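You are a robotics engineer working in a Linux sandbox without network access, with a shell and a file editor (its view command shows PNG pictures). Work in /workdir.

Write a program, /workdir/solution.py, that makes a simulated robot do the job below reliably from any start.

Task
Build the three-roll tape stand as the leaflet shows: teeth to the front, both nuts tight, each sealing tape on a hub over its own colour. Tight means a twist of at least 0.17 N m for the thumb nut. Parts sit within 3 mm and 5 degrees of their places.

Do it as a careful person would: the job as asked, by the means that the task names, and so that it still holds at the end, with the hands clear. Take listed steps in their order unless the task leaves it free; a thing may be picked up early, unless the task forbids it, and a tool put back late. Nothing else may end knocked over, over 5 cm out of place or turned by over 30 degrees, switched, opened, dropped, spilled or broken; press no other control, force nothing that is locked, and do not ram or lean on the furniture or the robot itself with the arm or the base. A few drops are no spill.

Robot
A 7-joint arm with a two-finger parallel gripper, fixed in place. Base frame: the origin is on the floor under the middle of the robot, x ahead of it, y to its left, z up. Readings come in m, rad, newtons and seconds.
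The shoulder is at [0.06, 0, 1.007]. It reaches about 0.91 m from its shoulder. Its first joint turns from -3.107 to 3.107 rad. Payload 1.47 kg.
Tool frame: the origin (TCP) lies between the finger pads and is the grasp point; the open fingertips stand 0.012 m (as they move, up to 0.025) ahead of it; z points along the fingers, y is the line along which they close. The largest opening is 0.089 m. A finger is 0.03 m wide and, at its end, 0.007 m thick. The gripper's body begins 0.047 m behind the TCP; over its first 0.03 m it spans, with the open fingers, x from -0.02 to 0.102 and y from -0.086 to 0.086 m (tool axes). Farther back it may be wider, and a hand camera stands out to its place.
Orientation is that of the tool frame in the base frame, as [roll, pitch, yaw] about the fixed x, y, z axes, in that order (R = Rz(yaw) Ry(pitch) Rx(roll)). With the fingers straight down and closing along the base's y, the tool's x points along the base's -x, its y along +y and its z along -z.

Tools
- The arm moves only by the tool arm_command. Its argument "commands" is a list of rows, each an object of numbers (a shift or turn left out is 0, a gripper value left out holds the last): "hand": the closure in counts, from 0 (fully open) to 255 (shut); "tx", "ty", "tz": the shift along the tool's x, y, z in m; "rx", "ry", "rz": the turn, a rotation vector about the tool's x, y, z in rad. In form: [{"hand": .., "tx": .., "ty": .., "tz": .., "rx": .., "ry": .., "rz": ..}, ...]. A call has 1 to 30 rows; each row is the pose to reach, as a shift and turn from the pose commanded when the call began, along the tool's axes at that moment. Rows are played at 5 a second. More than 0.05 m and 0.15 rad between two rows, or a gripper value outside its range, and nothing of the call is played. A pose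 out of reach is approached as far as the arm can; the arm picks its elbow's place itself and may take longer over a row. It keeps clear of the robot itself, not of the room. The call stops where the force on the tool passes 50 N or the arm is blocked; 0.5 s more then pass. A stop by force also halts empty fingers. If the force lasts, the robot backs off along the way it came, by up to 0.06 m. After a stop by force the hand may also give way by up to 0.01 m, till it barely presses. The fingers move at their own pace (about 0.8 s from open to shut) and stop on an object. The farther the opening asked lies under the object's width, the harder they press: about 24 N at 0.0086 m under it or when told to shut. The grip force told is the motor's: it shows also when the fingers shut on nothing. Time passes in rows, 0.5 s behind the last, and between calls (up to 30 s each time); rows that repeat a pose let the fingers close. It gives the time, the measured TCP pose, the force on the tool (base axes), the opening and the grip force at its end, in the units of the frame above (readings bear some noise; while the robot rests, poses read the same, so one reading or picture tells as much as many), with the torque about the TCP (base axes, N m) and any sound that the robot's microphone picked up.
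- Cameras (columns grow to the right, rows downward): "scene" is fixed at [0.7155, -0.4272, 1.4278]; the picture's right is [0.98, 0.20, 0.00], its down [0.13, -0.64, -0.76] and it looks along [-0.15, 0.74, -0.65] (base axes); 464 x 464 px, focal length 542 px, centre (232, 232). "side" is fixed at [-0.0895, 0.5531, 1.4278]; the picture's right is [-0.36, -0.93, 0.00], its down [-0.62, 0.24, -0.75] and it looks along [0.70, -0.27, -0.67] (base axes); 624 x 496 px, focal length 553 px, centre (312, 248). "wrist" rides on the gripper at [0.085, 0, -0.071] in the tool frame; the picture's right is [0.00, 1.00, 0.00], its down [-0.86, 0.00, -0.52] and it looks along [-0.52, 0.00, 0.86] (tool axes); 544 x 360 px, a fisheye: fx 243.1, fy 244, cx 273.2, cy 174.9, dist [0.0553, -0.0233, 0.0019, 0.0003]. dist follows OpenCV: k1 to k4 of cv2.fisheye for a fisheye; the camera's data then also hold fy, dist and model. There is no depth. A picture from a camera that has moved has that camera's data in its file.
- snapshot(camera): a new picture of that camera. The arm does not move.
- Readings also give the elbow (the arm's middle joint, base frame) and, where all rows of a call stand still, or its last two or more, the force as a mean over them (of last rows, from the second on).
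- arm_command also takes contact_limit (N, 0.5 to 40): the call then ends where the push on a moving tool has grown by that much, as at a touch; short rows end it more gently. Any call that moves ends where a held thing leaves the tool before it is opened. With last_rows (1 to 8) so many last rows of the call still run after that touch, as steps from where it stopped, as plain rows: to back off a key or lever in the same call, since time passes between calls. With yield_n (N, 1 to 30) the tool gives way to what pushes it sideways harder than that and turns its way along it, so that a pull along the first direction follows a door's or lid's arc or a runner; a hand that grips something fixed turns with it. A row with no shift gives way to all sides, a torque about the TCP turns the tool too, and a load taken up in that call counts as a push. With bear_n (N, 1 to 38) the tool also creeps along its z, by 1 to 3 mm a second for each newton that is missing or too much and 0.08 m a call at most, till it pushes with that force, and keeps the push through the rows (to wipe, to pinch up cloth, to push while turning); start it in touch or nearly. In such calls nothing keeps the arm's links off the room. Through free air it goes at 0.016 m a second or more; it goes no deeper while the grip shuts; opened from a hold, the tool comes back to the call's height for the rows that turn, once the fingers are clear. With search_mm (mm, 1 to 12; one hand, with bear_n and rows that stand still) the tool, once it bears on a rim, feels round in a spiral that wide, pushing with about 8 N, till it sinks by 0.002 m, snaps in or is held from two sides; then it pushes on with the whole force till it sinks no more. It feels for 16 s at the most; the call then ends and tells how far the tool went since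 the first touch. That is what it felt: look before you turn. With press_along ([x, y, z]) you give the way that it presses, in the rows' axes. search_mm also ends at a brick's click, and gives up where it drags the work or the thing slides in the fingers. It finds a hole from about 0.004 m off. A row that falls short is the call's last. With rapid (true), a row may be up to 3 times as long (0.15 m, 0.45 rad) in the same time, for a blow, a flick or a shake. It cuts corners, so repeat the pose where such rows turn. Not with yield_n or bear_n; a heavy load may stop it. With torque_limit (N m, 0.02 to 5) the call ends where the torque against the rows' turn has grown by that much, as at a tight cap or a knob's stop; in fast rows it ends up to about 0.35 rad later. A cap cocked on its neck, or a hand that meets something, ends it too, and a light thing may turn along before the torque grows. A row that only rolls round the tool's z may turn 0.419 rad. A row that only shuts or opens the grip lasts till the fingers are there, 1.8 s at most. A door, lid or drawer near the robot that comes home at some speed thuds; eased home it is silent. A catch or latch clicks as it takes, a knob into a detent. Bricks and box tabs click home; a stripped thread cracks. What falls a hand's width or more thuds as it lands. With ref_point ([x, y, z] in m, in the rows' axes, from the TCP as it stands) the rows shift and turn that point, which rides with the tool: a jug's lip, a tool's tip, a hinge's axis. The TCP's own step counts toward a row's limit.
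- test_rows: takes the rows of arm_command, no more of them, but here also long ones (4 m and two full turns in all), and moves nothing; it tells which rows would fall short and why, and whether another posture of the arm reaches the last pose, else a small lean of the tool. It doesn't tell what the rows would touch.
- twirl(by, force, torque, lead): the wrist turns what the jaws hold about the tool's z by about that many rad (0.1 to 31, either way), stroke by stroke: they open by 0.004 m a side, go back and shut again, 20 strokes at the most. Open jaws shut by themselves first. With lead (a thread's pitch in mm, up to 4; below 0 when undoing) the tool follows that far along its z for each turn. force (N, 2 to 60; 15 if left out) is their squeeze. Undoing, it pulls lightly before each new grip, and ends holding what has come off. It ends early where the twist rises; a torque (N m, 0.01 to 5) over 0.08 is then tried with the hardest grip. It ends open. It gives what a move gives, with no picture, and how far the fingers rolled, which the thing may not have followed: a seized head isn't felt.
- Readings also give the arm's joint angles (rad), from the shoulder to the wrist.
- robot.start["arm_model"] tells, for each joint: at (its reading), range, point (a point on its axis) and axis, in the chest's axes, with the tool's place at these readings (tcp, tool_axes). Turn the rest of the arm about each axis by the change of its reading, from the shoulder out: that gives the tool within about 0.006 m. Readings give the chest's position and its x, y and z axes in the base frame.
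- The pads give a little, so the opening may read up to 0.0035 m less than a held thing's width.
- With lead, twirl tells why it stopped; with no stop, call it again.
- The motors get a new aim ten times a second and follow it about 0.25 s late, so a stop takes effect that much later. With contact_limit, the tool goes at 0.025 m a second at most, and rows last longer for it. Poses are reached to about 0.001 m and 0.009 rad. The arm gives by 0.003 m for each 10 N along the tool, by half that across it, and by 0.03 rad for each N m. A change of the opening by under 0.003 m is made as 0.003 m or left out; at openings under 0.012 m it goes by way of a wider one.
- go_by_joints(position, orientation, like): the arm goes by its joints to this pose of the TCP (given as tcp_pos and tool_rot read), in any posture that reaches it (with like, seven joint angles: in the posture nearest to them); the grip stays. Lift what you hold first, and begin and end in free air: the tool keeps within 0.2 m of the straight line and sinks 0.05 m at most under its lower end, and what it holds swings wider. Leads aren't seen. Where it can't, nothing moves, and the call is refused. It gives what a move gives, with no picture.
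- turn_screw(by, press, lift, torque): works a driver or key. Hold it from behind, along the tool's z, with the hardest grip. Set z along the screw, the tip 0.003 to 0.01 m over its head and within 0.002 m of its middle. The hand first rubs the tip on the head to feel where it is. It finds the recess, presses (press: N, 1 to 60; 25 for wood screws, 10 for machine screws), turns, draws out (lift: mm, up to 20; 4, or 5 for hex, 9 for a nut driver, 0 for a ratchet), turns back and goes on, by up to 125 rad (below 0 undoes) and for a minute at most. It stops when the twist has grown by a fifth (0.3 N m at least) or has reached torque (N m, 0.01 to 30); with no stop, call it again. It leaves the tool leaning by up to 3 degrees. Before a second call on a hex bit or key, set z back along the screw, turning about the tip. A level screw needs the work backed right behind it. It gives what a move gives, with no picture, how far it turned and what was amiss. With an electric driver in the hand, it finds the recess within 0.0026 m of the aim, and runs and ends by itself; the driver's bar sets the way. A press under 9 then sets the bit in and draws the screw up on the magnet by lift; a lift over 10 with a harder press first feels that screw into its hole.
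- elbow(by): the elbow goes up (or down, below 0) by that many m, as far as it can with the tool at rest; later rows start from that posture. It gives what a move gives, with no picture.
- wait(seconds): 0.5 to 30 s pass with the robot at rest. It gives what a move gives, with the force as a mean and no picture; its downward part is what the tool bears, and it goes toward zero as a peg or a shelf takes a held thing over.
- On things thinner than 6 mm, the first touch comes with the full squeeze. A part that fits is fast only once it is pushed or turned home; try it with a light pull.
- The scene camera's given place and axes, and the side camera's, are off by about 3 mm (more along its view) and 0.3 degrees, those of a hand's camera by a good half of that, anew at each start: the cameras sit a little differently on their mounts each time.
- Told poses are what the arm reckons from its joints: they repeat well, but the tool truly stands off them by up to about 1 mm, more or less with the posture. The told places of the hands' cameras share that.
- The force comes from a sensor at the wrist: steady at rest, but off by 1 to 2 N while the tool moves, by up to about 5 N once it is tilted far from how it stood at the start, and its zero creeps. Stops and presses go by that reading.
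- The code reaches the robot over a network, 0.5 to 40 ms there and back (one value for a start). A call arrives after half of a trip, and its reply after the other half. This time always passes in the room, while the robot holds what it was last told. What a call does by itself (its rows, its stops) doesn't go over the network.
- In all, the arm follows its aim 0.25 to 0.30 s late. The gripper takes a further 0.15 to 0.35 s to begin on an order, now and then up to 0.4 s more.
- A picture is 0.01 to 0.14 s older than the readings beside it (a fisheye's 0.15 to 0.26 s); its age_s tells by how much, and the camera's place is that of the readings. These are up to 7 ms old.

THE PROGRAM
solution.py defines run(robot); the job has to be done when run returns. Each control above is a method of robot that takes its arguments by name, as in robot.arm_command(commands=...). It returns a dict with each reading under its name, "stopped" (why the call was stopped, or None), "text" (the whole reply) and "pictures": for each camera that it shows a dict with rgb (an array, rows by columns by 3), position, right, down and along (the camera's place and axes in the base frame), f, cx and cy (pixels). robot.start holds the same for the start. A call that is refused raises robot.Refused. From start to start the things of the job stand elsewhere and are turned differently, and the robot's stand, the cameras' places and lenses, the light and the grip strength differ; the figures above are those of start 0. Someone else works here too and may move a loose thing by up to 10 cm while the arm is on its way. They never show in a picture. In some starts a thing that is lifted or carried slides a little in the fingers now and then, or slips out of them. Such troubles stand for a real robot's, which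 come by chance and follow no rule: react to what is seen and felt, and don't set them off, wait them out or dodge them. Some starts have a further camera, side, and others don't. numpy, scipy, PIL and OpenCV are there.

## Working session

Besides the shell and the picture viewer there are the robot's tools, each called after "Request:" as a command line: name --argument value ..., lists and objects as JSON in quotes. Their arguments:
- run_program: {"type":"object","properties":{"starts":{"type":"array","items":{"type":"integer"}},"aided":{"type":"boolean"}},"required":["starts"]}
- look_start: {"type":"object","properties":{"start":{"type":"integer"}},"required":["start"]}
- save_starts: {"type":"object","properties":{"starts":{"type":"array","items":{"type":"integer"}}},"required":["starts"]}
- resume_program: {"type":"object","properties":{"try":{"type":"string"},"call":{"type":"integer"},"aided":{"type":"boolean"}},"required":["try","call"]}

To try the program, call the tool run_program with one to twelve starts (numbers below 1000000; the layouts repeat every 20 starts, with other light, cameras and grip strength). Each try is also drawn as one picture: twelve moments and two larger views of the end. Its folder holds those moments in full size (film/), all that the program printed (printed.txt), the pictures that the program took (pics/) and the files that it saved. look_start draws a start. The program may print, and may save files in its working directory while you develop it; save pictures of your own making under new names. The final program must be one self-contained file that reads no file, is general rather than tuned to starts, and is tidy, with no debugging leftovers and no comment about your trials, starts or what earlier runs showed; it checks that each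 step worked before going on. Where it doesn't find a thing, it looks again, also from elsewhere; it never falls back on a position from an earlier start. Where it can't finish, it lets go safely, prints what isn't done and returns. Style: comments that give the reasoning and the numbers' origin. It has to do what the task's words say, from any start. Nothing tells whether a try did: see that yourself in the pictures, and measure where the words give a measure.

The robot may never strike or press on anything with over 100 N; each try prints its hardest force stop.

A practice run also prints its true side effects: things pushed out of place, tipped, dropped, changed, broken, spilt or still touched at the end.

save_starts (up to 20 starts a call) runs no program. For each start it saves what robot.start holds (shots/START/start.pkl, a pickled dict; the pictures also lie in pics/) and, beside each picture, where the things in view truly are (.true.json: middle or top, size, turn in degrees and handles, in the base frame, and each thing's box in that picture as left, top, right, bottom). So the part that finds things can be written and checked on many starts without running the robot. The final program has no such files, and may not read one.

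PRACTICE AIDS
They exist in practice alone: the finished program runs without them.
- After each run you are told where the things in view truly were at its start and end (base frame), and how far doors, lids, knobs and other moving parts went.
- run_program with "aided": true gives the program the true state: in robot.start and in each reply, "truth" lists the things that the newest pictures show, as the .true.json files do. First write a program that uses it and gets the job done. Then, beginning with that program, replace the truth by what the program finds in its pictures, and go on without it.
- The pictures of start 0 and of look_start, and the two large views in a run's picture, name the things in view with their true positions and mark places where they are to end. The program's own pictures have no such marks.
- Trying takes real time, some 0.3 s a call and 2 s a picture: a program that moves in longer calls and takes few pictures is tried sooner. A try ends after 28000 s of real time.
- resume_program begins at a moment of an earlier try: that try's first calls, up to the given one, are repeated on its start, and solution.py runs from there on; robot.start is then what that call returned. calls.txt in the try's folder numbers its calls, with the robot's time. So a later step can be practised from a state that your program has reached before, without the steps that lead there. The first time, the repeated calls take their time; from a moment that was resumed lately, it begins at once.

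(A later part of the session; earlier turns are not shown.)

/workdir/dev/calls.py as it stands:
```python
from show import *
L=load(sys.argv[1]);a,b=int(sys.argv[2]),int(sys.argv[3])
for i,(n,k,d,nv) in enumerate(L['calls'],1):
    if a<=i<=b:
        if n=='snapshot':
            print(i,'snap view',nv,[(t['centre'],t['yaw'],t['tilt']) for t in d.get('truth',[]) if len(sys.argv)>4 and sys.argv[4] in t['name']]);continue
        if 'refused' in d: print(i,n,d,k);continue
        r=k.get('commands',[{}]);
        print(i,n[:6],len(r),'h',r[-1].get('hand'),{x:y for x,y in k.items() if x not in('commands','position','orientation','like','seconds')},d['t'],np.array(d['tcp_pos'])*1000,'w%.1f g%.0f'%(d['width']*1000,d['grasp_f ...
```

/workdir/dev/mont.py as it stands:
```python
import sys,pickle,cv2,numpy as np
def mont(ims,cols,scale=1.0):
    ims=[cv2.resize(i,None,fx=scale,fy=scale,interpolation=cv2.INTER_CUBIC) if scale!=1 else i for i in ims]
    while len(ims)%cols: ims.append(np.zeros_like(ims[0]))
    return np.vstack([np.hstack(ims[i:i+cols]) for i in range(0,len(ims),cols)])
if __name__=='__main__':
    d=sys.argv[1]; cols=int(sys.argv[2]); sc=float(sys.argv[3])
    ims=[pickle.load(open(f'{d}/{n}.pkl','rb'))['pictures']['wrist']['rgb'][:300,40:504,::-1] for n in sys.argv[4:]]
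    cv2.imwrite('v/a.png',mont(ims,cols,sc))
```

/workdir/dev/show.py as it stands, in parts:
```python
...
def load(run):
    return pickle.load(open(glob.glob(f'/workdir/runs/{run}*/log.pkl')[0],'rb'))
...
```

```bash
cd /workdir/dev && sed -n 72,112p ../runs/021_start24/log.txt | cut -c1-170; python3 calls.py 021_start24 172 192 | cut -c1-200; python3 calls.py 021_start24 82 87 | cut -c1-200;  python3 calls.py 021_start28 131 141 | cut -c1-200
```

```text
[169 v30 210s] choose cheek plate ('cost 0.0 w12 lean 0/0 room 2.0', [510.0, 375.0, 743.0], [0.0, 0.0, 1.0])
[175 v31 213s]   refit cheek plate [ 0.1 -0.2 -0.1  0.   0.   0.7] 0.72 
[178 v32 214s]   refit cheek plate [ 0.2  0.7 -0.7  0.   0.   0.5] 0.71 
[178 v32 214s]   refit cheek plate [-0.1 -0.1 -0.   0.   0.  -0.1] 0.69 
[179 v32 214s]   feel left 0.7 calls 1 [0.  0.3 0.2]
NEWKEY 182 arm_command out of reach, approached as far as the arm can row 4 (row 4: the arm is stretched; short by 0.021 m and 0.0 rad)
Trying again: the arm fell short
[182 v32 217s] ADVANCE ['fitting a cheek plate'] []
[190 v33 222s]   held cheek plate [-0.5 -0.3  3.6 -0.7 15.1 -1.1] 0.67 w11.9 err [-1. -1. -1.] tilt 1 SLID
[193 v33 224s]   feel left 2.5 calls 2 [0.1 0.3 1. ]
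[211 v36 232s]   refit base [-0.   0.4 -0.1  0.   0.   0.7] 0.67 
[211 v36 232s]   refit rest of rod and bar [-0.1  0.2  0.3  0.   0.  -2.6] 0.65 
[211 v36 232s]   stays cheek plate 3 0.68/0.68 [ 0  0  0  3 -2 -6] err [-1. -0. -1.] tilt 0
[211 v36 233s]   stays cheek plate 3 0.57/0.59 [-1  0 -1  6 19 -2] err [-0. -0. -1.] tilt 0
[211 v36 233s]   stays guide rod 3 0.51/0.52 [ 0 -1  0 -4 -4  0] err [-0.  0. -1.] tilt 9
[211 v36 233s]   stays cheek plate 3 0.65/0.66 [ 0  0  0 11 -2 -4] err [-1. -1. -1.] tilt 0
[211 v36 233s] choose cheek plate ('cost 0.0 w12 lean 0/0 room 17.3', [511.0, 375.0, 743.0], [0.0, 0.0, 1.0])
[215 v37 235s]   refit cheek plate [-0.2 -1.   0.1  0.   0.  -1.5] 0.75 
[218 v38 236s]   refit cheek plate [ 0.   0.5 -0.4 -0.  -0.   0.1] 0.70 
[218 v38 236s]   refit cheek plate [-0.  -0.2  0.1 -0.  -0.   0. ] 0.72 
[219 v38 237s]   feel left 0.8 calls 1 [0.  0.7 0.3]
[225 v39 241s]   held cheek plate [-0.4 -1.  -0.4 -4.1 -3.  -0.2] 0.67 w11.9 err [-0. -0. -1.] tilt 1 
[230 v40 244s]   held cheek plate [ 0.7  0.1  3.3 -0.4  1.1  0.1] 0.69 w11.9 err [-1. -0.  0.] tilt 0 SLID
[230 v40 244s]   refit base [ 0.  -0.4  0.1  0.   0.   0.2] 0.75 
[234 v41 246s]   held cheek plate [-0.1  0.3 -0.   1.   1.8 -0.5] 0.68 w11.9 err [-1. -1. -0.] tilt 0 
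[234 v41 246s]   refit base [-0.1  0.2 -0.1  0.   0.   0. ] 0.75 
[237 v41 248s]   feel left 2.5 calls 2 [0.2 0.5 0.7]
[237 v41 248s]   offer True [-0.4 -0.1  0.9 -3.9 -2.7  4.7]
[242 v42 251s]   refit base [ 0.2 -0.1 -0.1  0.   0.   0. ] 0.70 
[242 v42 252s]   stays cheek plate 1 0.73/0.74 [  0   0   1 -12  -4   2] err [-1.  0. -1.] tilt 0
[242 v42 252s] ADVANCE ['fitting a cheek plate'] []
[243 v42 252s] choose cheek plate ('cost 0.0 w12 lean 0/0 room 20.3', [497.0, 335.0, 743.0], [0.0, 0.0, 1.0])
[249 v43 254s]   refit cheek plate [-0.1 -0.3 -0.4  0.   0.   0.1] 0.65 
[252 v44 256s]   refit cheek plate [-0.3 -0.1  0.   0.   0.  -0.4] 0.60 
[252 v44 256s]   refit cheek plate [ 0.1 -0.  -0.1  0.   0.   0.3] 0.61 
[253 v44 256s]   feel left 0.6 calls 1 [0.4 0.4 0.1]
NEWKEY 256 arm_command out of reach, approached as far as the arm can row 4 (row 4: the arm is stretched; short by 0.012 m and 0.0 rad)
Trying again: the arm fell short
[256 v44 259s] ADVANCE ['fitting a cheek plate'] []
[264 v45 264s]   held cheek plate [ 0.2 -0.9  0.  -7.6 -1.3 -0. ] 0.69 w11.9 err [-1. -1. -1.] tilt 1 
[267 v45 265s]   feel left 2.5 calls 2 [0.2 0.7 0.4]
172 go_by_ 1 h None {} 266.3 [390.6 635.2 869.3] w23.8 g0 [0.2, 0.3, 0.1] [1.1, 1.2, -0.0, 0.4, 0.0, 1.5, 0.2]  {}
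173 arm_co 2 h 181 {} 268.1 [390.  635.1 854.1] w26.3 g0 [0.1, 0.4, -0.2]   {}
174 wait 1 h None {} 269.1 [390.1 635.  854.1] w26.3 g0 [0.0, 0.5, -0.2]   {}
175 snap view 31 []
176 arm_co 3 h None {} 270.3 [389.5 635.6 817. ] w26.3 g0 [0.1, 0.6, -0.3]   {}
177 wait 1 h None {} 271.3 [389.5 635.6 817.1] w26.3 g0 [0.3, 0.5, -0.1]   {}
178 snap view 32 []
179 arm_co 11 h None {'contact_limit': 6} 274.2 [389.4 634.8 787.9] w26.3 g0 [0.0, 0.3, 0.2]   {}
180 arm_co 1 h 255 {} 275.5 [389.4 634.8 787.9] w11.9 g25 [0.1, 0.2, 0.1]   {}
181 arm_co 5 h None {} 277.1 [389.6 634.9 803.1] w11.9 g25 [0.1, 0.5, -0.6]   {}
182 arm_co 5 h None {} 278.6 [388.9 633.9 876.8] w11.9 g25 [0.4, 0.6, -0.3]   {}
183 wait 1 h None {} 279.6 [388.9 633.9 876.5] w11.9 g25 [0.4, 0.7, -0.4]   {}
184 arm_co 2 h None {} 281.1 [387.8 631.8 896.6] w11.9 g25 [0.1, 0.4, -0.9]   {}
185 go_by_ 1 h None {} 282.7 [405.7 563.6 897.8] w11.9 g26 [-0.4, 0.4, -0.4] [0.9, 0.7, 0.2, 1.2, -0.1, 1.2, -0.2]  {}
186 go_by_ 1 h None {} 284.0 [423.5 496.3 897.3] w11.9 g25 [-0.1, 0.5, -0.5] [0.9, 0.6, 0.0, 1.5, -0.0, 1.1, -0.6]  {}
187 arm_co 5 h None {} 285.6 [424.3 496.7 806.8] w11.9 g25 [0.5, 0.3, -0.8]   {}
188 wait 1 h None {} 286.6 [424.3 496.7 807. ] w11.9 g25 [0.3, 0.2, -0.8]   {}
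189 snap view 33 []
190 wait 1 h None {} 287.6 [424.2 496.7 807. ] w11.9 g25 [0.3, 0.4, -0.8]   {}
191 arm_co 3 h None {} 288.8 [424.6 497.3 795. ] w11.9 g25 [0.2, 0.2, -0.7]   {}
192 arm_co 5 h None {'contact_limit': 3} 290.5 [425.4 498.2 786.2] w11.9 g25 [-0.3, 0.1, 0.9]  stopped in row 5: the force on the tool changed by {}
82 arm_co 4 h None {} 153.5 [553.8 471.4 786.6] w35.3 g0 [0.4, 0.3, -0.3]   {}
83 arm_co 7 h None {'contact_limit': 4.0} 155.5 [554.3 471.8 772.3] w35.3 g0 [0.0, 0.5, 0.3]   {}
84 arm_co 1 h 255 {} 156.6 [554.2 471.6 772.5] w29.2 g25 [-0.1, -0.1, 1.2]   {}
85 arm_co 5 h None {} 158.2 [554.1 471.5 772.5] w29.2 g25 [3.3, 3.5, -6.5]   {}
86 arm_co 13 h None {} 161.3 [517.7 388.5 784. ] w0.0 g20 [0.1, 0.2, -0.3]  stopped in row 13: the held thing left the tool; t {}
87 arm_co 1 h 155 {} 162.7 [517.7 388.5 784. ] w34.9 g0 [0.1, 0.1, 0.0]   {}
131 wait 1 h None {} 221.7 [692.  268.2 843. ] w35.2 g0 [-0.2, 0.0, -0.1]   {}
132 snap view 23 []
133 arm_co 4 h None {} 223.2 [691.9 267.8 788. ] w35.2 g0 [-0.1, -0.1, -0.1]   {}
134 arm_co 6 h None {'contact_limit': 4.0} 225.0 [692.  268.1 773.2] w35.2 g0 [-0.1, -0.2, 0.4]   {}
135 arm_co 1 h 255 {} 226.1 [692.1 268.  773.3] w29.3 g28 [0.9, 0.4, 0.4]   {}
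136 arm_co 4 h None {} 227.5 [691.7 267.9 773.4] w29.3 g28 [4.3, 1.3, -8.6]   {}
137 arm_co 9 h None {} 229.9 [631.2 242.7 775.8] w29.3 g28 [0.4, 0.3, -18.3]   {}
138 arm_co 3 h None {} 231.0 [634.  244.4 776. ] w29.3 g28 [0.1, -0.6, -16.5]   {}
139 arm_co 1 h 155 {} 233.2 [634.3 244.7 776.5] w34.8 g0 [-0.2, -0.5, 0.0]   {}
140 arm_co 4 h None {} 234.6 [635.3 245.2 854. ] w34.8 g0 [0.2, -0.4, -0.2]   {}
141 wait 1 h None {} 235.6 [635.4 245.2 853.6] w34.8 g0 [0.3, -0.4, -0.2]   {}
```

```bash
cd /workdir/dev && python3 - <<'E'
from show import *
for f in sorted(glob.glob('/workdir/runs/02[01]*/log.pkl')):
    L=pickle.load(open(f,'rb'));C=L['calls'];out=[]
    for i,c in enumerate(C):
        if c[0]=='twirl':
            a=np.array(C[i-1][2]['tcp_pos'])*1000;b=np.array(c[2]['tcp_pos'])*1000;r=c[2]['fingers rolled']
            out.append('R%d r%.0f/%d dxy%.1f dz%+.1f'%(np.hypot(a[0]-60,a[1]),r,c[2]['strokes'],np.linalg.norm((b-a)[:2]),b[2]-a[2]+r/6.283*.8))
    print(f[14:25],' | '.join(out))
E
```

```text
020_start23 R392 r18/7 dxy0.7 dz-0.2 | R391 r16/6 dxy0.5 dz+0.6 | R391 r4/5 dxy0.3 dz+0.2 | R564 r19/7 dxy0.6 dz+0.3 | R564 r16/6 dxy0.5 dz+1.2 | R564 r2/3 dxy0.2 dz+0.5
020_start24 
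020_start28 
020_start33 
021_start21 R666 r19/7 dxy1.0 dz-0.5 | R665 r16/6 dxy0.3 dz-1.0 | R665 r4/4 dxy0.9 dz-0.3 | R601 r19/7 dxy0.4 dz+0.6 | R601 r16/6 dxy0.7 dz+0.0 | R601 r3/3 dxy0.6 dz-0.4
021_start22 R591 r19/7 dxy1.6 dz+1.8 | R590 r13/5 dxy0.4 dz-0.4 | R591 r7/5 dxy1.2 dz-0.0 | R585 r19/7 dxy1.2 dz+1.0 | R584 r16/7 dxy1.8 dz+1.0 | R583 r0/0 dxy0.1 dz+2.0 | R584 r2/3 dxy1.2 dz+0.8
021_start24 R660 r16/7 dxy0.1 dz+0.9 | R660 r7/4 dxy0.9 dz+2.7 | R660 r15/7 dxy1.2 dz+2.3 | R502 r19/7 dxy1.8 dz+1.2 | R503 r6/3 dxy2.2 dz+3.4 | R503 r12/6 dxy1.0 dz+0.9
021_start25 R485 r18/7 dxy1.3 dz+0.8 | R484 r16/6 dxy0.5 dz-0.0 | R484 r4/4 dxy0.1 dz-0.4 | R559 r19/7 dxy1.7 dz+0.2 | R558 r16/6 dxy0.7 dz-0.3 | R557 r2/3 dxy0.6 dz-0.1
021_start28 R680 r19/7 dxy1.3 dz+3.0 | R679 r16/6 dxy1.5 dz+0.4 | R680 r4/4 dxy1.6 dz-1.2 | R683 r16/7 dxy2.5 dz+4.8
021_start33 R571 r19/7 dxy1.0 dz+1.0 | R572 r16/6 dxy1.3 dz+1.4 | R571 r3/4 dxy0.1 dz+0.2 | R662 r5/3 dxy1.6 dz+2.3 | R662 r18/7 dxy0.6 dz+1.0 | R661 r15/7 dxy1.3 dz-0.2
```

```bash
cd /workdir/dev && python3 - <<'E'
from show import *
for r in ('021_start22','021_start24','021_start33'):
    L=load(r);C=L['calls']
    for i,c in enumerate(C):
        if c[0]=='twirl':
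            d=c[2];print(r,i+1,'dt %.0f'%(d['t']-C[i-1][2]['t']),d['tcp_pos'],d['tool_rot'],d['fingers rolled'],d['strokes'],d['width'],d['stopped'],d['joint angles'][-1],d['wrist_torque'][2],[k for k in d if k not in C[i-1][2] and k not in('mean force','fingers rolled','strokes')])
E
grep -n twirl ../runs/021_start24/calls.txt | head; grep -h "tight " ../runs/021*/log.txt | cut -c1-250
```

```text
021_start22 373 dt 63 [0.4867, 0.4084, 0.835] [3.126, 0.005, -2.386] 18.675 7 0.0343 None 2.997 0.0 []
021_start22 374 dt 60 [0.487, 0.4087, 0.833] [3.138, 0.016, -2.402] 12.566 5 0.0343 None 3.03 -0.01 []
021_start22 375 dt 46 [0.486, 0.408, 0.8321] [-3.133, -0.012, 0.916] 6.981 5 0.0343 the twist at the wrist rose to the torque asked for -0.037 0.0 []
021_start22 424 dt 65 [0.5834, 0.2612, 0.8343] [3.14, -0.009, -2.742] 19.024 7 0.0343 None 3.014 0.0 []
021_start22 425 dt 70 [0.5817, 0.2617, 0.8333] [-3.136, -0.007, 3.114] 15.708 7 0.0343 None 3.065 -0.01 []
021_start22 426 dt 2 [0.5816, 0.2618, 0.8353] [-3.136, -0.007, 3.115] 0.0 0 0.0 the grip shut on nothing 3.067 -0.01 []
021_start22 439 dt 16 [0.5817, 0.2614, 0.8306] [3.131, -0.002, -1.653] 2.426 3 0.0356 the twist at the wrist rose to the torque asked for 1.969 -0.01 []
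021_start24 427 dt 60 [0.4979, 0.4949, 0.8335] [-3.129, 0.002, -2.253] 15.551 7 0.0346 None 2.951 0.0 []
021_start24 428 dt 50 [0.4988, 0.4948, 0.8353] [-3.136, -0.012, 0.864] 7.016 4 0.0 the grip shut on nothing 0.073 0.0 []
021_start24 439 dt 61 [0.4982, 0.4942, 0.8301] [3.137, 0.009, -1.354] 14.765 7 0.0346 the twist at the wrist rose to the torque asked for 2.107 0.01 []
021_start24 487 dt 63 [0.4424, 0.3279, 0.8326] [-3.134, -0.01, -2.609] 19.024 7 0.0346 None 3.06 0.01 []
021_start24 488 dt 40 [0.4412, 0.3297, 0.8352] [3.119, 0.002, 0.531] 6.283 3 0.0 the grip shut on nothing 0.161 0.01 []
021_start24 511 dt 50 [0.4421, 0.3272, 0.8277] [-3.138, -0.009, -1.892] 12.078 6 0.0356 the twist at the wrist rose to the torque asked for 2.442 0.01 []
021_start33 362 dt 62 [0.5902, 0.2159, 0.8326] [-3.133, 0.012, -2.834] 19.024 7 0.0344 None 3.04 -0.02 []
021_start33 363 dt 60 [0.5889, 0.2157, 0.832] [-3.126, 0.012, -2.841] 15.708 6 0.0344 None 3.065 -0.02 []
021_start33 364 dt 34 [0.5889, 0.2158, 0.8318] [3.129, -0.021, -0.018] 3.194 4 0.0344 the twist at the wrist rose to the torque asked for 0.454 -0.02 []
021_start33 413 dt 30 [0.5931, 0.3915, 0.8392] [-3.129, -0.014, 0.026] 4.625 3 0.0 the grip shut on nothing 0.607 -0.02 []
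021_start33 424 dt 62 [0.5936, 0.3915, 0.8306] [-3.124, 0.009, -2.307] 18.5 7 0.0355 None 2.789 -0.04 []
021_start33 425 dt 67 [0.5929, 0.3926, 0.8285] [-3.14, -0.021, -0.721] 15.097 7 0.0344 the twist at the wrist rose to the torque asked for 1.34 -0.04 []
425:425 623.8 s twirl
426:426 673.5 s twirl
437:437 744.6 s twirl
485:485 862.0 s twirl
486:486 901.8 s twirl
509:509 982.9 s twirl
[355 v63 355s]   tight True [(18.675, None), (15.708, None), (3.718, 'the twist at the wrist rose to the torque asked for')] [0.22, 0.19, 0.13, 0.05, 0.04, 0.13, 0.18, 0.34]
[448 v79 471s]   tight True [(19.199, None), (15.708, None), (2.566, 'the twist at the wrist rose to the torque asked for')] [0.19, 0.19, 0.23, 0.23, 0.45, 0.45]
[385 v66 383s]   tight True [(18.675, None), (12.566, None), (6.981, 'the twist at the wrist rose to the torque asked for')] [0.23, 0.22, 0.3, 0.36]
[430 v74 460s]   tight False [(19.024, None), (15.708, None), (0.0, 'the grip shut on nothing')] []
[453 v76 479s]   tight True [(2.426, 'the twist at the wrist rose to the torque asked for')] [0.2, 0.26, 0.2, 0.16, 0.12, 0.09, 0.05, -0.02]
[432 v74 392s]   tight False [(15.551, None), (7.016, 'the grip shut on nothing')] []
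[449 v76 430s]   tight True [(14.765, 'the twist at the wrist rose to the torque asked for')] [0.23, 0.21, 0.33, 0.31]
[492 v84 497s]   tight False [(19.024, None), (6.283, 'the grip shut on nothing')] []
[522 v89 535s]   tight True [(12.078, 'the twist at the wrist rose to the torque asked for')] [0.24, 0.21, 0.21, 0.35, 0.42]
[418 v72 404s]   tight True [(18.326, None), (15.533, None), (3.84, 'the twist at the wrist rose to the torque asked for')] [0.23, 0.2, 0.32, 0.36]
[469 v80 484s]   tight True [(19.024, None), (15.708, None), (2.304, 'the twist at the wrist rose to the torque asked for')] [0.14, 0.18, 0.28, 0.25]
[463 v79 456s]   tight True [(18.85, None), (15.533, None), (3.84, 'the twist at the wrist rose to the torque asked for')] [0.2, 0.25, 0.24]
[510 v87 504s]   tight False [(15.813, 'the grip shut on nothing')] []
[373 v64 389s]   tight True [(19.024, None), (15.708, None), (3.194, 'the twist at the wrist rose to the torque asked for')] [0.18, 0.33, 0.31]
[417 v72 422s]   tight False [(4.625, 'the grip shut on nothing')] []
[434 v74 486s]   tight True [(18.5, None), (15.097, 'the twist at the wrist rose to the torque asked for')] [0.13, 0.21, 0.23]
```

```bash
cd /workdir/dev && cat > tw.py <<'E'
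from show import *
for f in sorted(sum((glob.glob(f'/workdir/runs/{a}*/log.pkl') for a in sys.argv[1:]),[])):
    L=pickle.load(open(f,'rb'));C=L['calls'];N={}
    for i,c in enumerate(C):
        if c[0]=='twirl' and C[i-1][0]!='twirl':
            p=np.array(c[2]['tcp_pos'][:2])
            def nut(rng):
                for j in rng:
                    for t in C[j][2].get('truth',[]) if C[j][0]=='snapshot' else []:
                        if t['name']=='thumb nut' and np.linalg.norm(np.array(t['centre'][:2])-p)<.01: return t,j
                return None,None
            (a,_),(b,j)=nut(range(i,0,-1)),nut(range(i,len(C)))
            if not a: continue
            key=next((k for k in N if np.linalg.norm(np.array(k)-p)<.03),tuple(p))
            e=N.setdefault(key,dict(a=a['yaw'],r=0));e['b']=b['yaw'];e['z']=b['centre'][2];e['ij']=(i,j)
    for k,e in N.items():
        i,j=e['ij'];tw=[(c[2]['wrist_torque'][2]) for c in C[i:j] if c[0]=='arm_command' and c[2]['grasp_force']>10]
        print(f[14:25],i,'turn %.0f'%((e['a']-e['b']+180)%360-180),e['z'],tw)
E
python3 tw.py 020 021; python3 calls.py 021_start22 439 451 | cut -c1-160;python3 - <<'E'
from show import *
for r,a,b in (('021_start22',439,451),('021_start21',340,353)):
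  L=load(r);C=L['calls']
  for c in C[a-1:b]: print(c[0][:5],c[2].get('tool_rot'),c[2].get('wrist_torque'),c[2].get('ft_force'),c[2].get('tcp_pos'),c[2].get('width'))
E
```

```text
020_start23 336 turn 36 0.803 [-0.01, 0.17, 0.23, 0.22, 0.19, 0.34, 0.45]
020_start23 390 turn 35 0.803 [0.1, 0.25, 0.29]
021_start21 338 turn 29 0.803 [0.0, 0.22, 0.19, 0.13, 0.05, 0.04, 0.13, 0.18, 0.34]
021_start21 433 turn 41 0.803 [-0.01, 0.19, 0.19, 0.23, 0.23, 0.45, 0.45]
021_start22 372 turn 35 0.803 [0.01, 0.23, 0.22, 0.3, 0.36]
021_start22 438 turn 29 0.803 [-0.01, 0.2, 0.26, 0.2, 0.16, 0.12, 0.09, 0.05, -0.02]
021_start24 438 turn 40 0.803 [0.04, 0.23, 0.21, 0.33, 0.31]
021_start24 510 turn 38 0.803 [-0.05, 0.24, 0.21, 0.21, 0.35, 0.42]
021_start25 405 turn 24 0.803 [0.02, 0.23, 0.2, 0.32, 0.36]
021_start25 456 turn 31 0.803 [-0.01, 0.14, 0.18, 0.28, 0.25]
021_start28 451 turn 33 0.803 [0.0, 0.2, 0.25, 0.24]
021_start28 505 turn -157 0.806 []
021_start33 361 turn 33 0.803 [-0.01, 0.18, 0.33, 0.31]
021_start33 423 turn 33 0.803 [-0.06, 0.13, 0.21, 0.23]
439 twirl 1 h None {'by': 31, 'torque': 0.2, 'lead': 0.8} 874.0 [581.7 261.4 830.6] w35.6 g0 [0.1, -0.1, -0.5]  the twist at the wrist rose to the torque asked 
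440 wait 1 h None {} 875.0 [581.7 261.4 830.6] w35.6 g0 [0.2, 0.0, -0.4]   {}
441 arm_co 1 h 255 {} 876.2 [581.7 261.4 830.6] w24.0 g28 [0.1, -0.1, -0.3]   {}
442 arm_co 3 h None {} 877.3 [581.8 261.4 830.6] w24.0 g28 [-0.1, 0.1, 0.0]   {}
443 arm_co 3 h None {} 878.5 [581.8 261.4 830.6] w24.0 g28 [-1.2, 0.0, 0.7]   {}
444 arm_co 3 h None {} 879.6 [581.9 261.7 830.6] w24.0 g29 [0.7, 0.1, -0.3]   {}
445 arm_co 3 h None {} 880.8 [582.  261.8 830.6] w24.0 g28 [0.3, 0.2, -0.3]   {}
446 arm_co 3 h None {} 882.1 [582.  261.8 830.6] w23.5 g28 [-0.1, 0.5, -0.6]   {}
447 arm_co 3 h None {} 883.3 [582.1 261.9 830.7] w23.5 g28 [3.2, 1.3, -0.2]   {}
448 arm_co 3 h None {} 884.4 [582.  261.5 830.7] w23.1 g28 [0.1, -0.3, -0.2]   {}
449 arm_co 3 h None {} 885.6 [582.1 261.6 830.7] w22.4 g28 [1.1, 0.6, -0.4]   {}
450 arm_co 1 h 158 {} 887.1 [582.2 261.6 830.7] w33.7 g0 [0.1, 0.1, -0.2]   {}
451 arm_co 3 h None {} 888.2 [581.6 261.3 875.4] w33.7 g0 [0.0, 0.1, -0.6]   {}
twirl [3.131, -0.002, -1.653] [0.01, 0.03, -0.01] [0.1, -0.1, -0.5] [0.5817, 0.2614, 0.8306] 0.0356
wait [3.131, -0.002, -1.653] [0.0, 0.04, -0.01] [0.2, 0.0, -0.4] [0.5817, 0.2614, 0.8306] 0.0356
arm_c [3.131, -0.002, -1.653] [0.0, 0.05, -0.01] [0.1, -0.1, -0.3] [0.5817, 0.2614, 0.8306] 0.024
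arm_c [3.131, -0.002, -1.716] [-0.1, 0.05, 0.2] [-0.1, 0.1, 0.0] [0.5818, 0.2614, 0.8306] 0.024
arm_c [3.131, -0.002, -1.791] [-0.02, 0.07, 0.26] [-1.2, 0.0, 0.7] [0.5818, 0.2614, 0.8306] 0.024
arm_c [3.131, -0.002, -1.866] [0.03, 0.02, 0.2] [0.7, 0.1, -0.3] [0.5819, 0.2617, 0.8306] 0.024
arm_c [3.133, 0.0, -1.944] [0.04, 0.12, 0.16] [0.3, 0.2, -0.3] [0.582, 0.2618, 0.8306] 0.024
arm_c [3.131, -0.007, -2.019] [-0.09, -0.16, 0.12] [-0.1, 0.5, -0.6] [0.582, 0.2618, 0.8306] 0.0235
arm_c [3.133, -0.004, -2.096] [0.0, -0.09, 0.09] [3.2, 1.3, -0.2] [0.5821, 0.2619, 0.8307] 0.0235
arm_c [3.131, -0.009, -2.169] [0.02, -0.02, 0.05] [0.1, -0.3, -0.2] [0.582, 0.2615, 0.8307] 0.0231
arm_c [3.131, -0.007, -2.246] [0.02, 0.13, -0.02] [1.1, 0.6, -0.4] [0.5821, 0.2616, 0.8307] 0.0224
arm_c [3.131, -0.009, -2.246] [-0.02, 0.02, -0.01] [0.1, 0.1, -0.2] [0.5822, 0.2616, 0.8307] 0.0337
arm_c [3.131, -0.009, -2.246] [-0.02, 0.02, -0.01] [0.0, 0.1, -0.6] [0.5816, 0.2613, 0.8754] 0.0337
twirl [3.131, -0.009, -2.477] [-0.02, 0.07, 0.0] [0.5, 0.1, -0.1] [0.6324, 0.3398, 0.8291] 0.036
twirl [-3.136, 0.009, 0.951] [-0.04, 0.02, 0.0] [0.1, 0.2, -0.2] [0.6317, 0.3392, 0.8283] 0.036
wait [-3.136, 0.009, 0.951] [-0.03, 0.02, 0.0] [0.1, 0.2, -0.3] [0.6317, 0.3392, 0.8284] 0.036
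arm_c [-3.134, 0.009, 0.951] [0.03, 0.16, 0.0] [0.0, -0.1, 0.0] [0.6317, 0.3392, 0.8284] 0.0241
arm_c [-3.134, 0.009, 0.883] [-0.04, 0.04, 0.22] [0.5, 0.4, -0.1] [0.6317, 0.3393, 0.8284] 0.0241
arm_c [-3.135, 0.009, 0.801] [-0.03, 0.05, 0.19] [-0.2, 0.3, 0.0] [0.6317, 0.3393, 0.8283] 0.0241
arm_c [-3.135, 0.009, 0.728] [-0.04, 0.09, 0.13] [0.7, 0.2, -0.3] [0.6317, 0.3394, 0.8283] 0.0238
arm_c [-3.135, 0.007, 0.65] [-0.07, 0.13, 0.05] [1.8, 0.9, -0.4] [0.6317, 0.3395, 0.8283] 0.023
arm_c [-3.137, 0.011, 0.578] [-0.01, 0.13, 0.04] [0.0, 0.5, -0.4] [0.6316, 0.3396, 0.8283] 0.0227
arm_c [-3.136, 0.01, 0.499] [-0.03, 0.04, 0.13] [0.4, 0.0, -0.2] [0.6315, 0.3396, 0.8283] 0.0223
arm_c [-3.136, 0.01, 0.435] [-0.01, 0.13, 0.18] [-1.5, 1.0, 0.6] [0.6315, 0.3396, 0.8283] 0.0223
arm_c [-3.14, 0.009, 0.358] [-0.08, 0.02, 0.34] [-0.7, 3.1, -0.1] [0.6314, 0.3397, 0.8283] 0.0223
arm_c [-3.138, 0.009, 0.347] [-0.05, 0.01, 0.01] [0.0, 0.3, -0.3] [0.6318, 0.3392, 0.8285] 0.0335
arm_c [-3.138, 0.009, 0.347] [-0.02, 0.03, 0.01] [0.1, 0.1, -0.1] [0.6315, 0.3389, 0.8739] 0.0335
```

```bash
cd /workdir/dev && python3 - <<'E'
from show import *
np.set_printoptions(precision=2,suppress=True,linewidth=220)
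m=[]
for f in sorted(glob.glob('/workdir/runs/02[01]*/log.pkl')):
    L=pickle.load(open(f,'rb'));C=L['calls']
    J=np.array([c[2]['joint angles'] for c in C if 'joint angles' in c[2]]);print(f[14:25],'min j4',abs(J[:,3]).min(),'absmax',abs(J).max(0))
    for i,c in enumerate(C):
        if 'refused' in c[2]:
            prev=[x for x in C[:i] if 'joint angles' in x[2]][-1][2];nx=C[i+1][2]
            print('   ',i+1,np.array(c[1]['position']),'like',np.array(c[1]['like']),'from',np.array(prev['joint angles']),'then',np.array(nx['joint angles']),'OOR' if any('out of reach' in k for k in nx) else '')
st=pickle.load(open('/workdir/shots/0/start.pkl','rb'));print(st['arm_model']['range'])
E
```

```text
020_start23 min j4 0.623 absmax [1.15 1.36 1.42 3.03 1.58 2.01 3.02]
    527 [ 0.51 -0.23  0.89] like [-0.57  0.35 -0.03  1.98 -0.53  0.27  0.24] from [-0.2   0.4  -0.63  2.5  -0.53 -0.74  0.12] then [ 1.06  0.35 -1.42  2.51  0.33  0.07 -0.21] 
020_start24 min j4 0.433 absmax [1.96 1.4  0.95 2.92 1.37 1.51 2.18]
    3 [ 0.3  -0.1   1.05] like [-0.15 -0.57  0.    2.5  -0.    0.78 -0.41] from [ 0.32 -1.4  -0.02  2.76  0.    1.5  -0.9 ] then [-0.15 -1.2  -0.23  2.75 -0.18  1.15 -0.51] 
    500 [ 0.4  -0.12  1.05] like [-0.41 -0.86  0.05  2.72  0.07  0.7  -0.05] from [ 0.27 -1.23 -0.07  2.9  -0.09  1.05 -0.37] then [-0.23 -0.86 -0.1   2.71 -0.15  0.71  0.11] 
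020_start28 min j4 0.726 absmax [1.54 1.06 0.98 2.81 1.13 1.49 2.63]
    310 [ 0.4  -0.12  1.05] like [-0.41 -0.86  0.05  2.72  0.07  0.7  -0.06] from [-0.24 -0.56  0.24  2.6   0.21  0.73 -0.75] then [-0.34 -0.86 -0.01  2.72 -0.01  0.7   0.01] 
020_start33 min j4 0.628 absmax [1.98 1.2  0.95 2.79 1.26 1.93 2.52]Traceback (most recent call last):
  File "<stdin>", line 9, in <module>
IndexError: list index out of range
```

```bash
cd /workdir/dev && cat > rf.py <<'E'
from show import *
np.set_printoptions(precision=2,suppress=True,linewidth=220)
for f in sorted(sum((glob.glob(f'/workdir/runs/{a}*/log.pkl') for a in sys.argv[1:]),[])):
    L=pickle.load(open(f,'rb'));C=L['calls']
    J=np.array([c[2]['joint angles'] for c in C if 'joint angles' in c[2]]);print(f[14:25],'min j4',abs(J[:,3]).min(),'absmax',abs(J).max(0))
    for i,c in enumerate(C):
        if 'refused' in c[2]:
            prev=([x[2] for x in C[:i] if 'joint angles' in x[2]] or [{'joint angles':[]}])[-1];nx=C[i+1][2]
            print('   ',i+1,np.array(c[1]['position']),'like',np.array(c[1]['like']),'from',np.array(prev['joint angles']),'then',np.array(nx['joint angles']),'OOR' if any('out of reach' in k for k in nx) else '')
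E
python3 rf.py 021; python3 - <<'E'
import pickle,numpy as np
st=pickle.load(open('/workdir/shots/0/start.pkl','rb'));print(st['arm_model']['range'],st['arm_model']['point'])
E
```

```text
021_start21 min j4 0.279 absmax [1.92 1.25 0.96 2.98 1.49 1.76 3.06]
    535 [0.73 0.21 0.89] like [ 0.29  1.03  0.02  0.76 -0.05  1.42 -0.13] from [ 0.16  1.1   0.05  0.63  0.46  1.57 -1.88] then [ 0.35  1.25 -0.36  0.28  0.34  1.67 -0.27] OOR
    537 [0.75 0.18 0.89] like [ 0.41  0.96  0.    0.9  -0.55  1.27  1.63] from [ 0.35  1.25 -0.36  0.28  0.34  1.67 -0.27] then [ 0.79  1.13 -0.89  0.89  0.27  1.23  1.32] 
021_start22 min j4 0.714 absmax [1.7  1.16 1.38 2.8  2.07 1.58 3.07]
021_start24 min j4 0.363 absmax [1.43 1.4  1.   2.76 2.77 1.75 3.06]
    3 [ 0.3  -0.1   1.05] like [-0.15 -0.57  0.    2.5  -0.    0.78 -0.41] from [ 0.33 -1.4  -0.03  2.76  0.    1.5  -0.91] then [-0.15 -1.21 -0.23  2.76 -0.18  1.15 -0.5 ] 
    337 [0.49 0.39 0.87] like [ 0.44  0.53 -0.04  1.91 -1.74 -0.59  1.1 ] from [ 0.59  0.28  0.2   2.13 -2.15  0.17  2.15] then [-0.12  0.67  0.76  1.74 -2.77 -0.33  1.96] 
    539 [0.69 0.21 0.89] like [ 0.31  0.98  0.01  0.83 -0.02  1.52 -0.08] from [ 0.17  0.89  0.03  0.98  0.46  1.49 -2.04] then [ 0.39  1.16 -0.31  0.45  0.27  1.74 -0.17] 
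    541 [0.72 0.18 0.89] like [ 0.44  1.07  0.    0.67 -0.51  1.56  1.89] from [ 0.39  1.16 -0.31  0.45  0.27  1.74 -0.17] then [ 0.7   1.18 -0.79  0.66  0.2   1.53  1.67] 
021_start25 min j4 0.698 absmax [1.9  1.1  1.03 2.83 1.76 1.52 3.06]
021_start28 min j4 0.356 absmax [1.92 1.23 1.03 3.02 1.46 1.64 2.87]
    356 [0.55 0.28 0.88] like [ 0.36  0.48  0.05  1.97 -0.99  0.19  1.08] from [ 0.2   0.26  0.08  2.42 -1.11 -0.46  0.59] then [ 1.44  0.33 -0.9   2.33 -0.17  0.06  0.55] 
    801 [ 0.4  -0.12  1.05] like [-0.39 -0.86  0.04  2.72  0.05  0.7  -0.04] from [ 0.3  -0.38 -0.26  2.47 -0.16  0.68 -0.43] then [-0.15 -0.87 -0.17  2.71 -0.23  0.72  0.18] 
    1188 [ 0.42 -0.1   1.05] like [-0.3  -0.64  0.04  2.61  0.04  0.6  -0.04] from [-0.74 -0.64  0.04  2.61  0.04  0.6  -0.04] then [-0.24 -0.81 -0.02  2.7  -0.04  0.67  0.02] 
    1217 [ 0.4  -0.12  1.05] like [-0.38 -0.86  0.03  2.72  0.04  0.7  -0.03] from [ 0.01 -0.41  0.01  2.5   0.01  0.68 -0.56] then [-0.36 -0.86  0.02  2.72  0.01  0.7  -0.01] 
021_start33 min j4 0.379 absmax [1.96 1.2  0.93 2.76 2.04 1.9  3.06]
    1 [ 0.37 -0.15  1.07] like [-1.07 -0.81  0.38  2.37  0.31  1.19  1.17] from [] then [-1.32 -0.98  0.62  2.45  0.59  1.23  1.03] 
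    581 [0.73 0.18 0.89] like [ 0.25  0.98  0.02  0.85 -0.05  1.39 -0.16] from [ 0.13  1.06  0.03  0.69  0.46  1.57 -1.94] then [ 0.35  1.2  -0.38  0.38  0.31  1.65 -0.22] 
    583 [0.75 0.16 0.89] like [ 0.37  0.9   0.    1.01 -0.55  1.21  1.61] from [ 0.35  1.2  -0.38  0.38  0.31  1.65 -0.22] then [ 0.79  1.03 -0.82  1.04  0.18  1.13  1.31] 
[[-3.05433, 3.05433], [-2.02458, 2.05949], [-3.05433, 3.05433], [-0.05236, 3.15905], [-3.05433, 3.05433], [-1.65806, 3.10669], [-3.05433, 3.05433]] [[0.06, 0.0, 0.0], [0.06, 0.0, 0.0], [0.0911, 0.2231, 0.1874], [0.1358, 0.2021, 0.205], [0.4061, -0.0191, 0.2418], [0.4061, -0.0191, 0.2418], [0.4569, -0.0758, 0.1449]]
```

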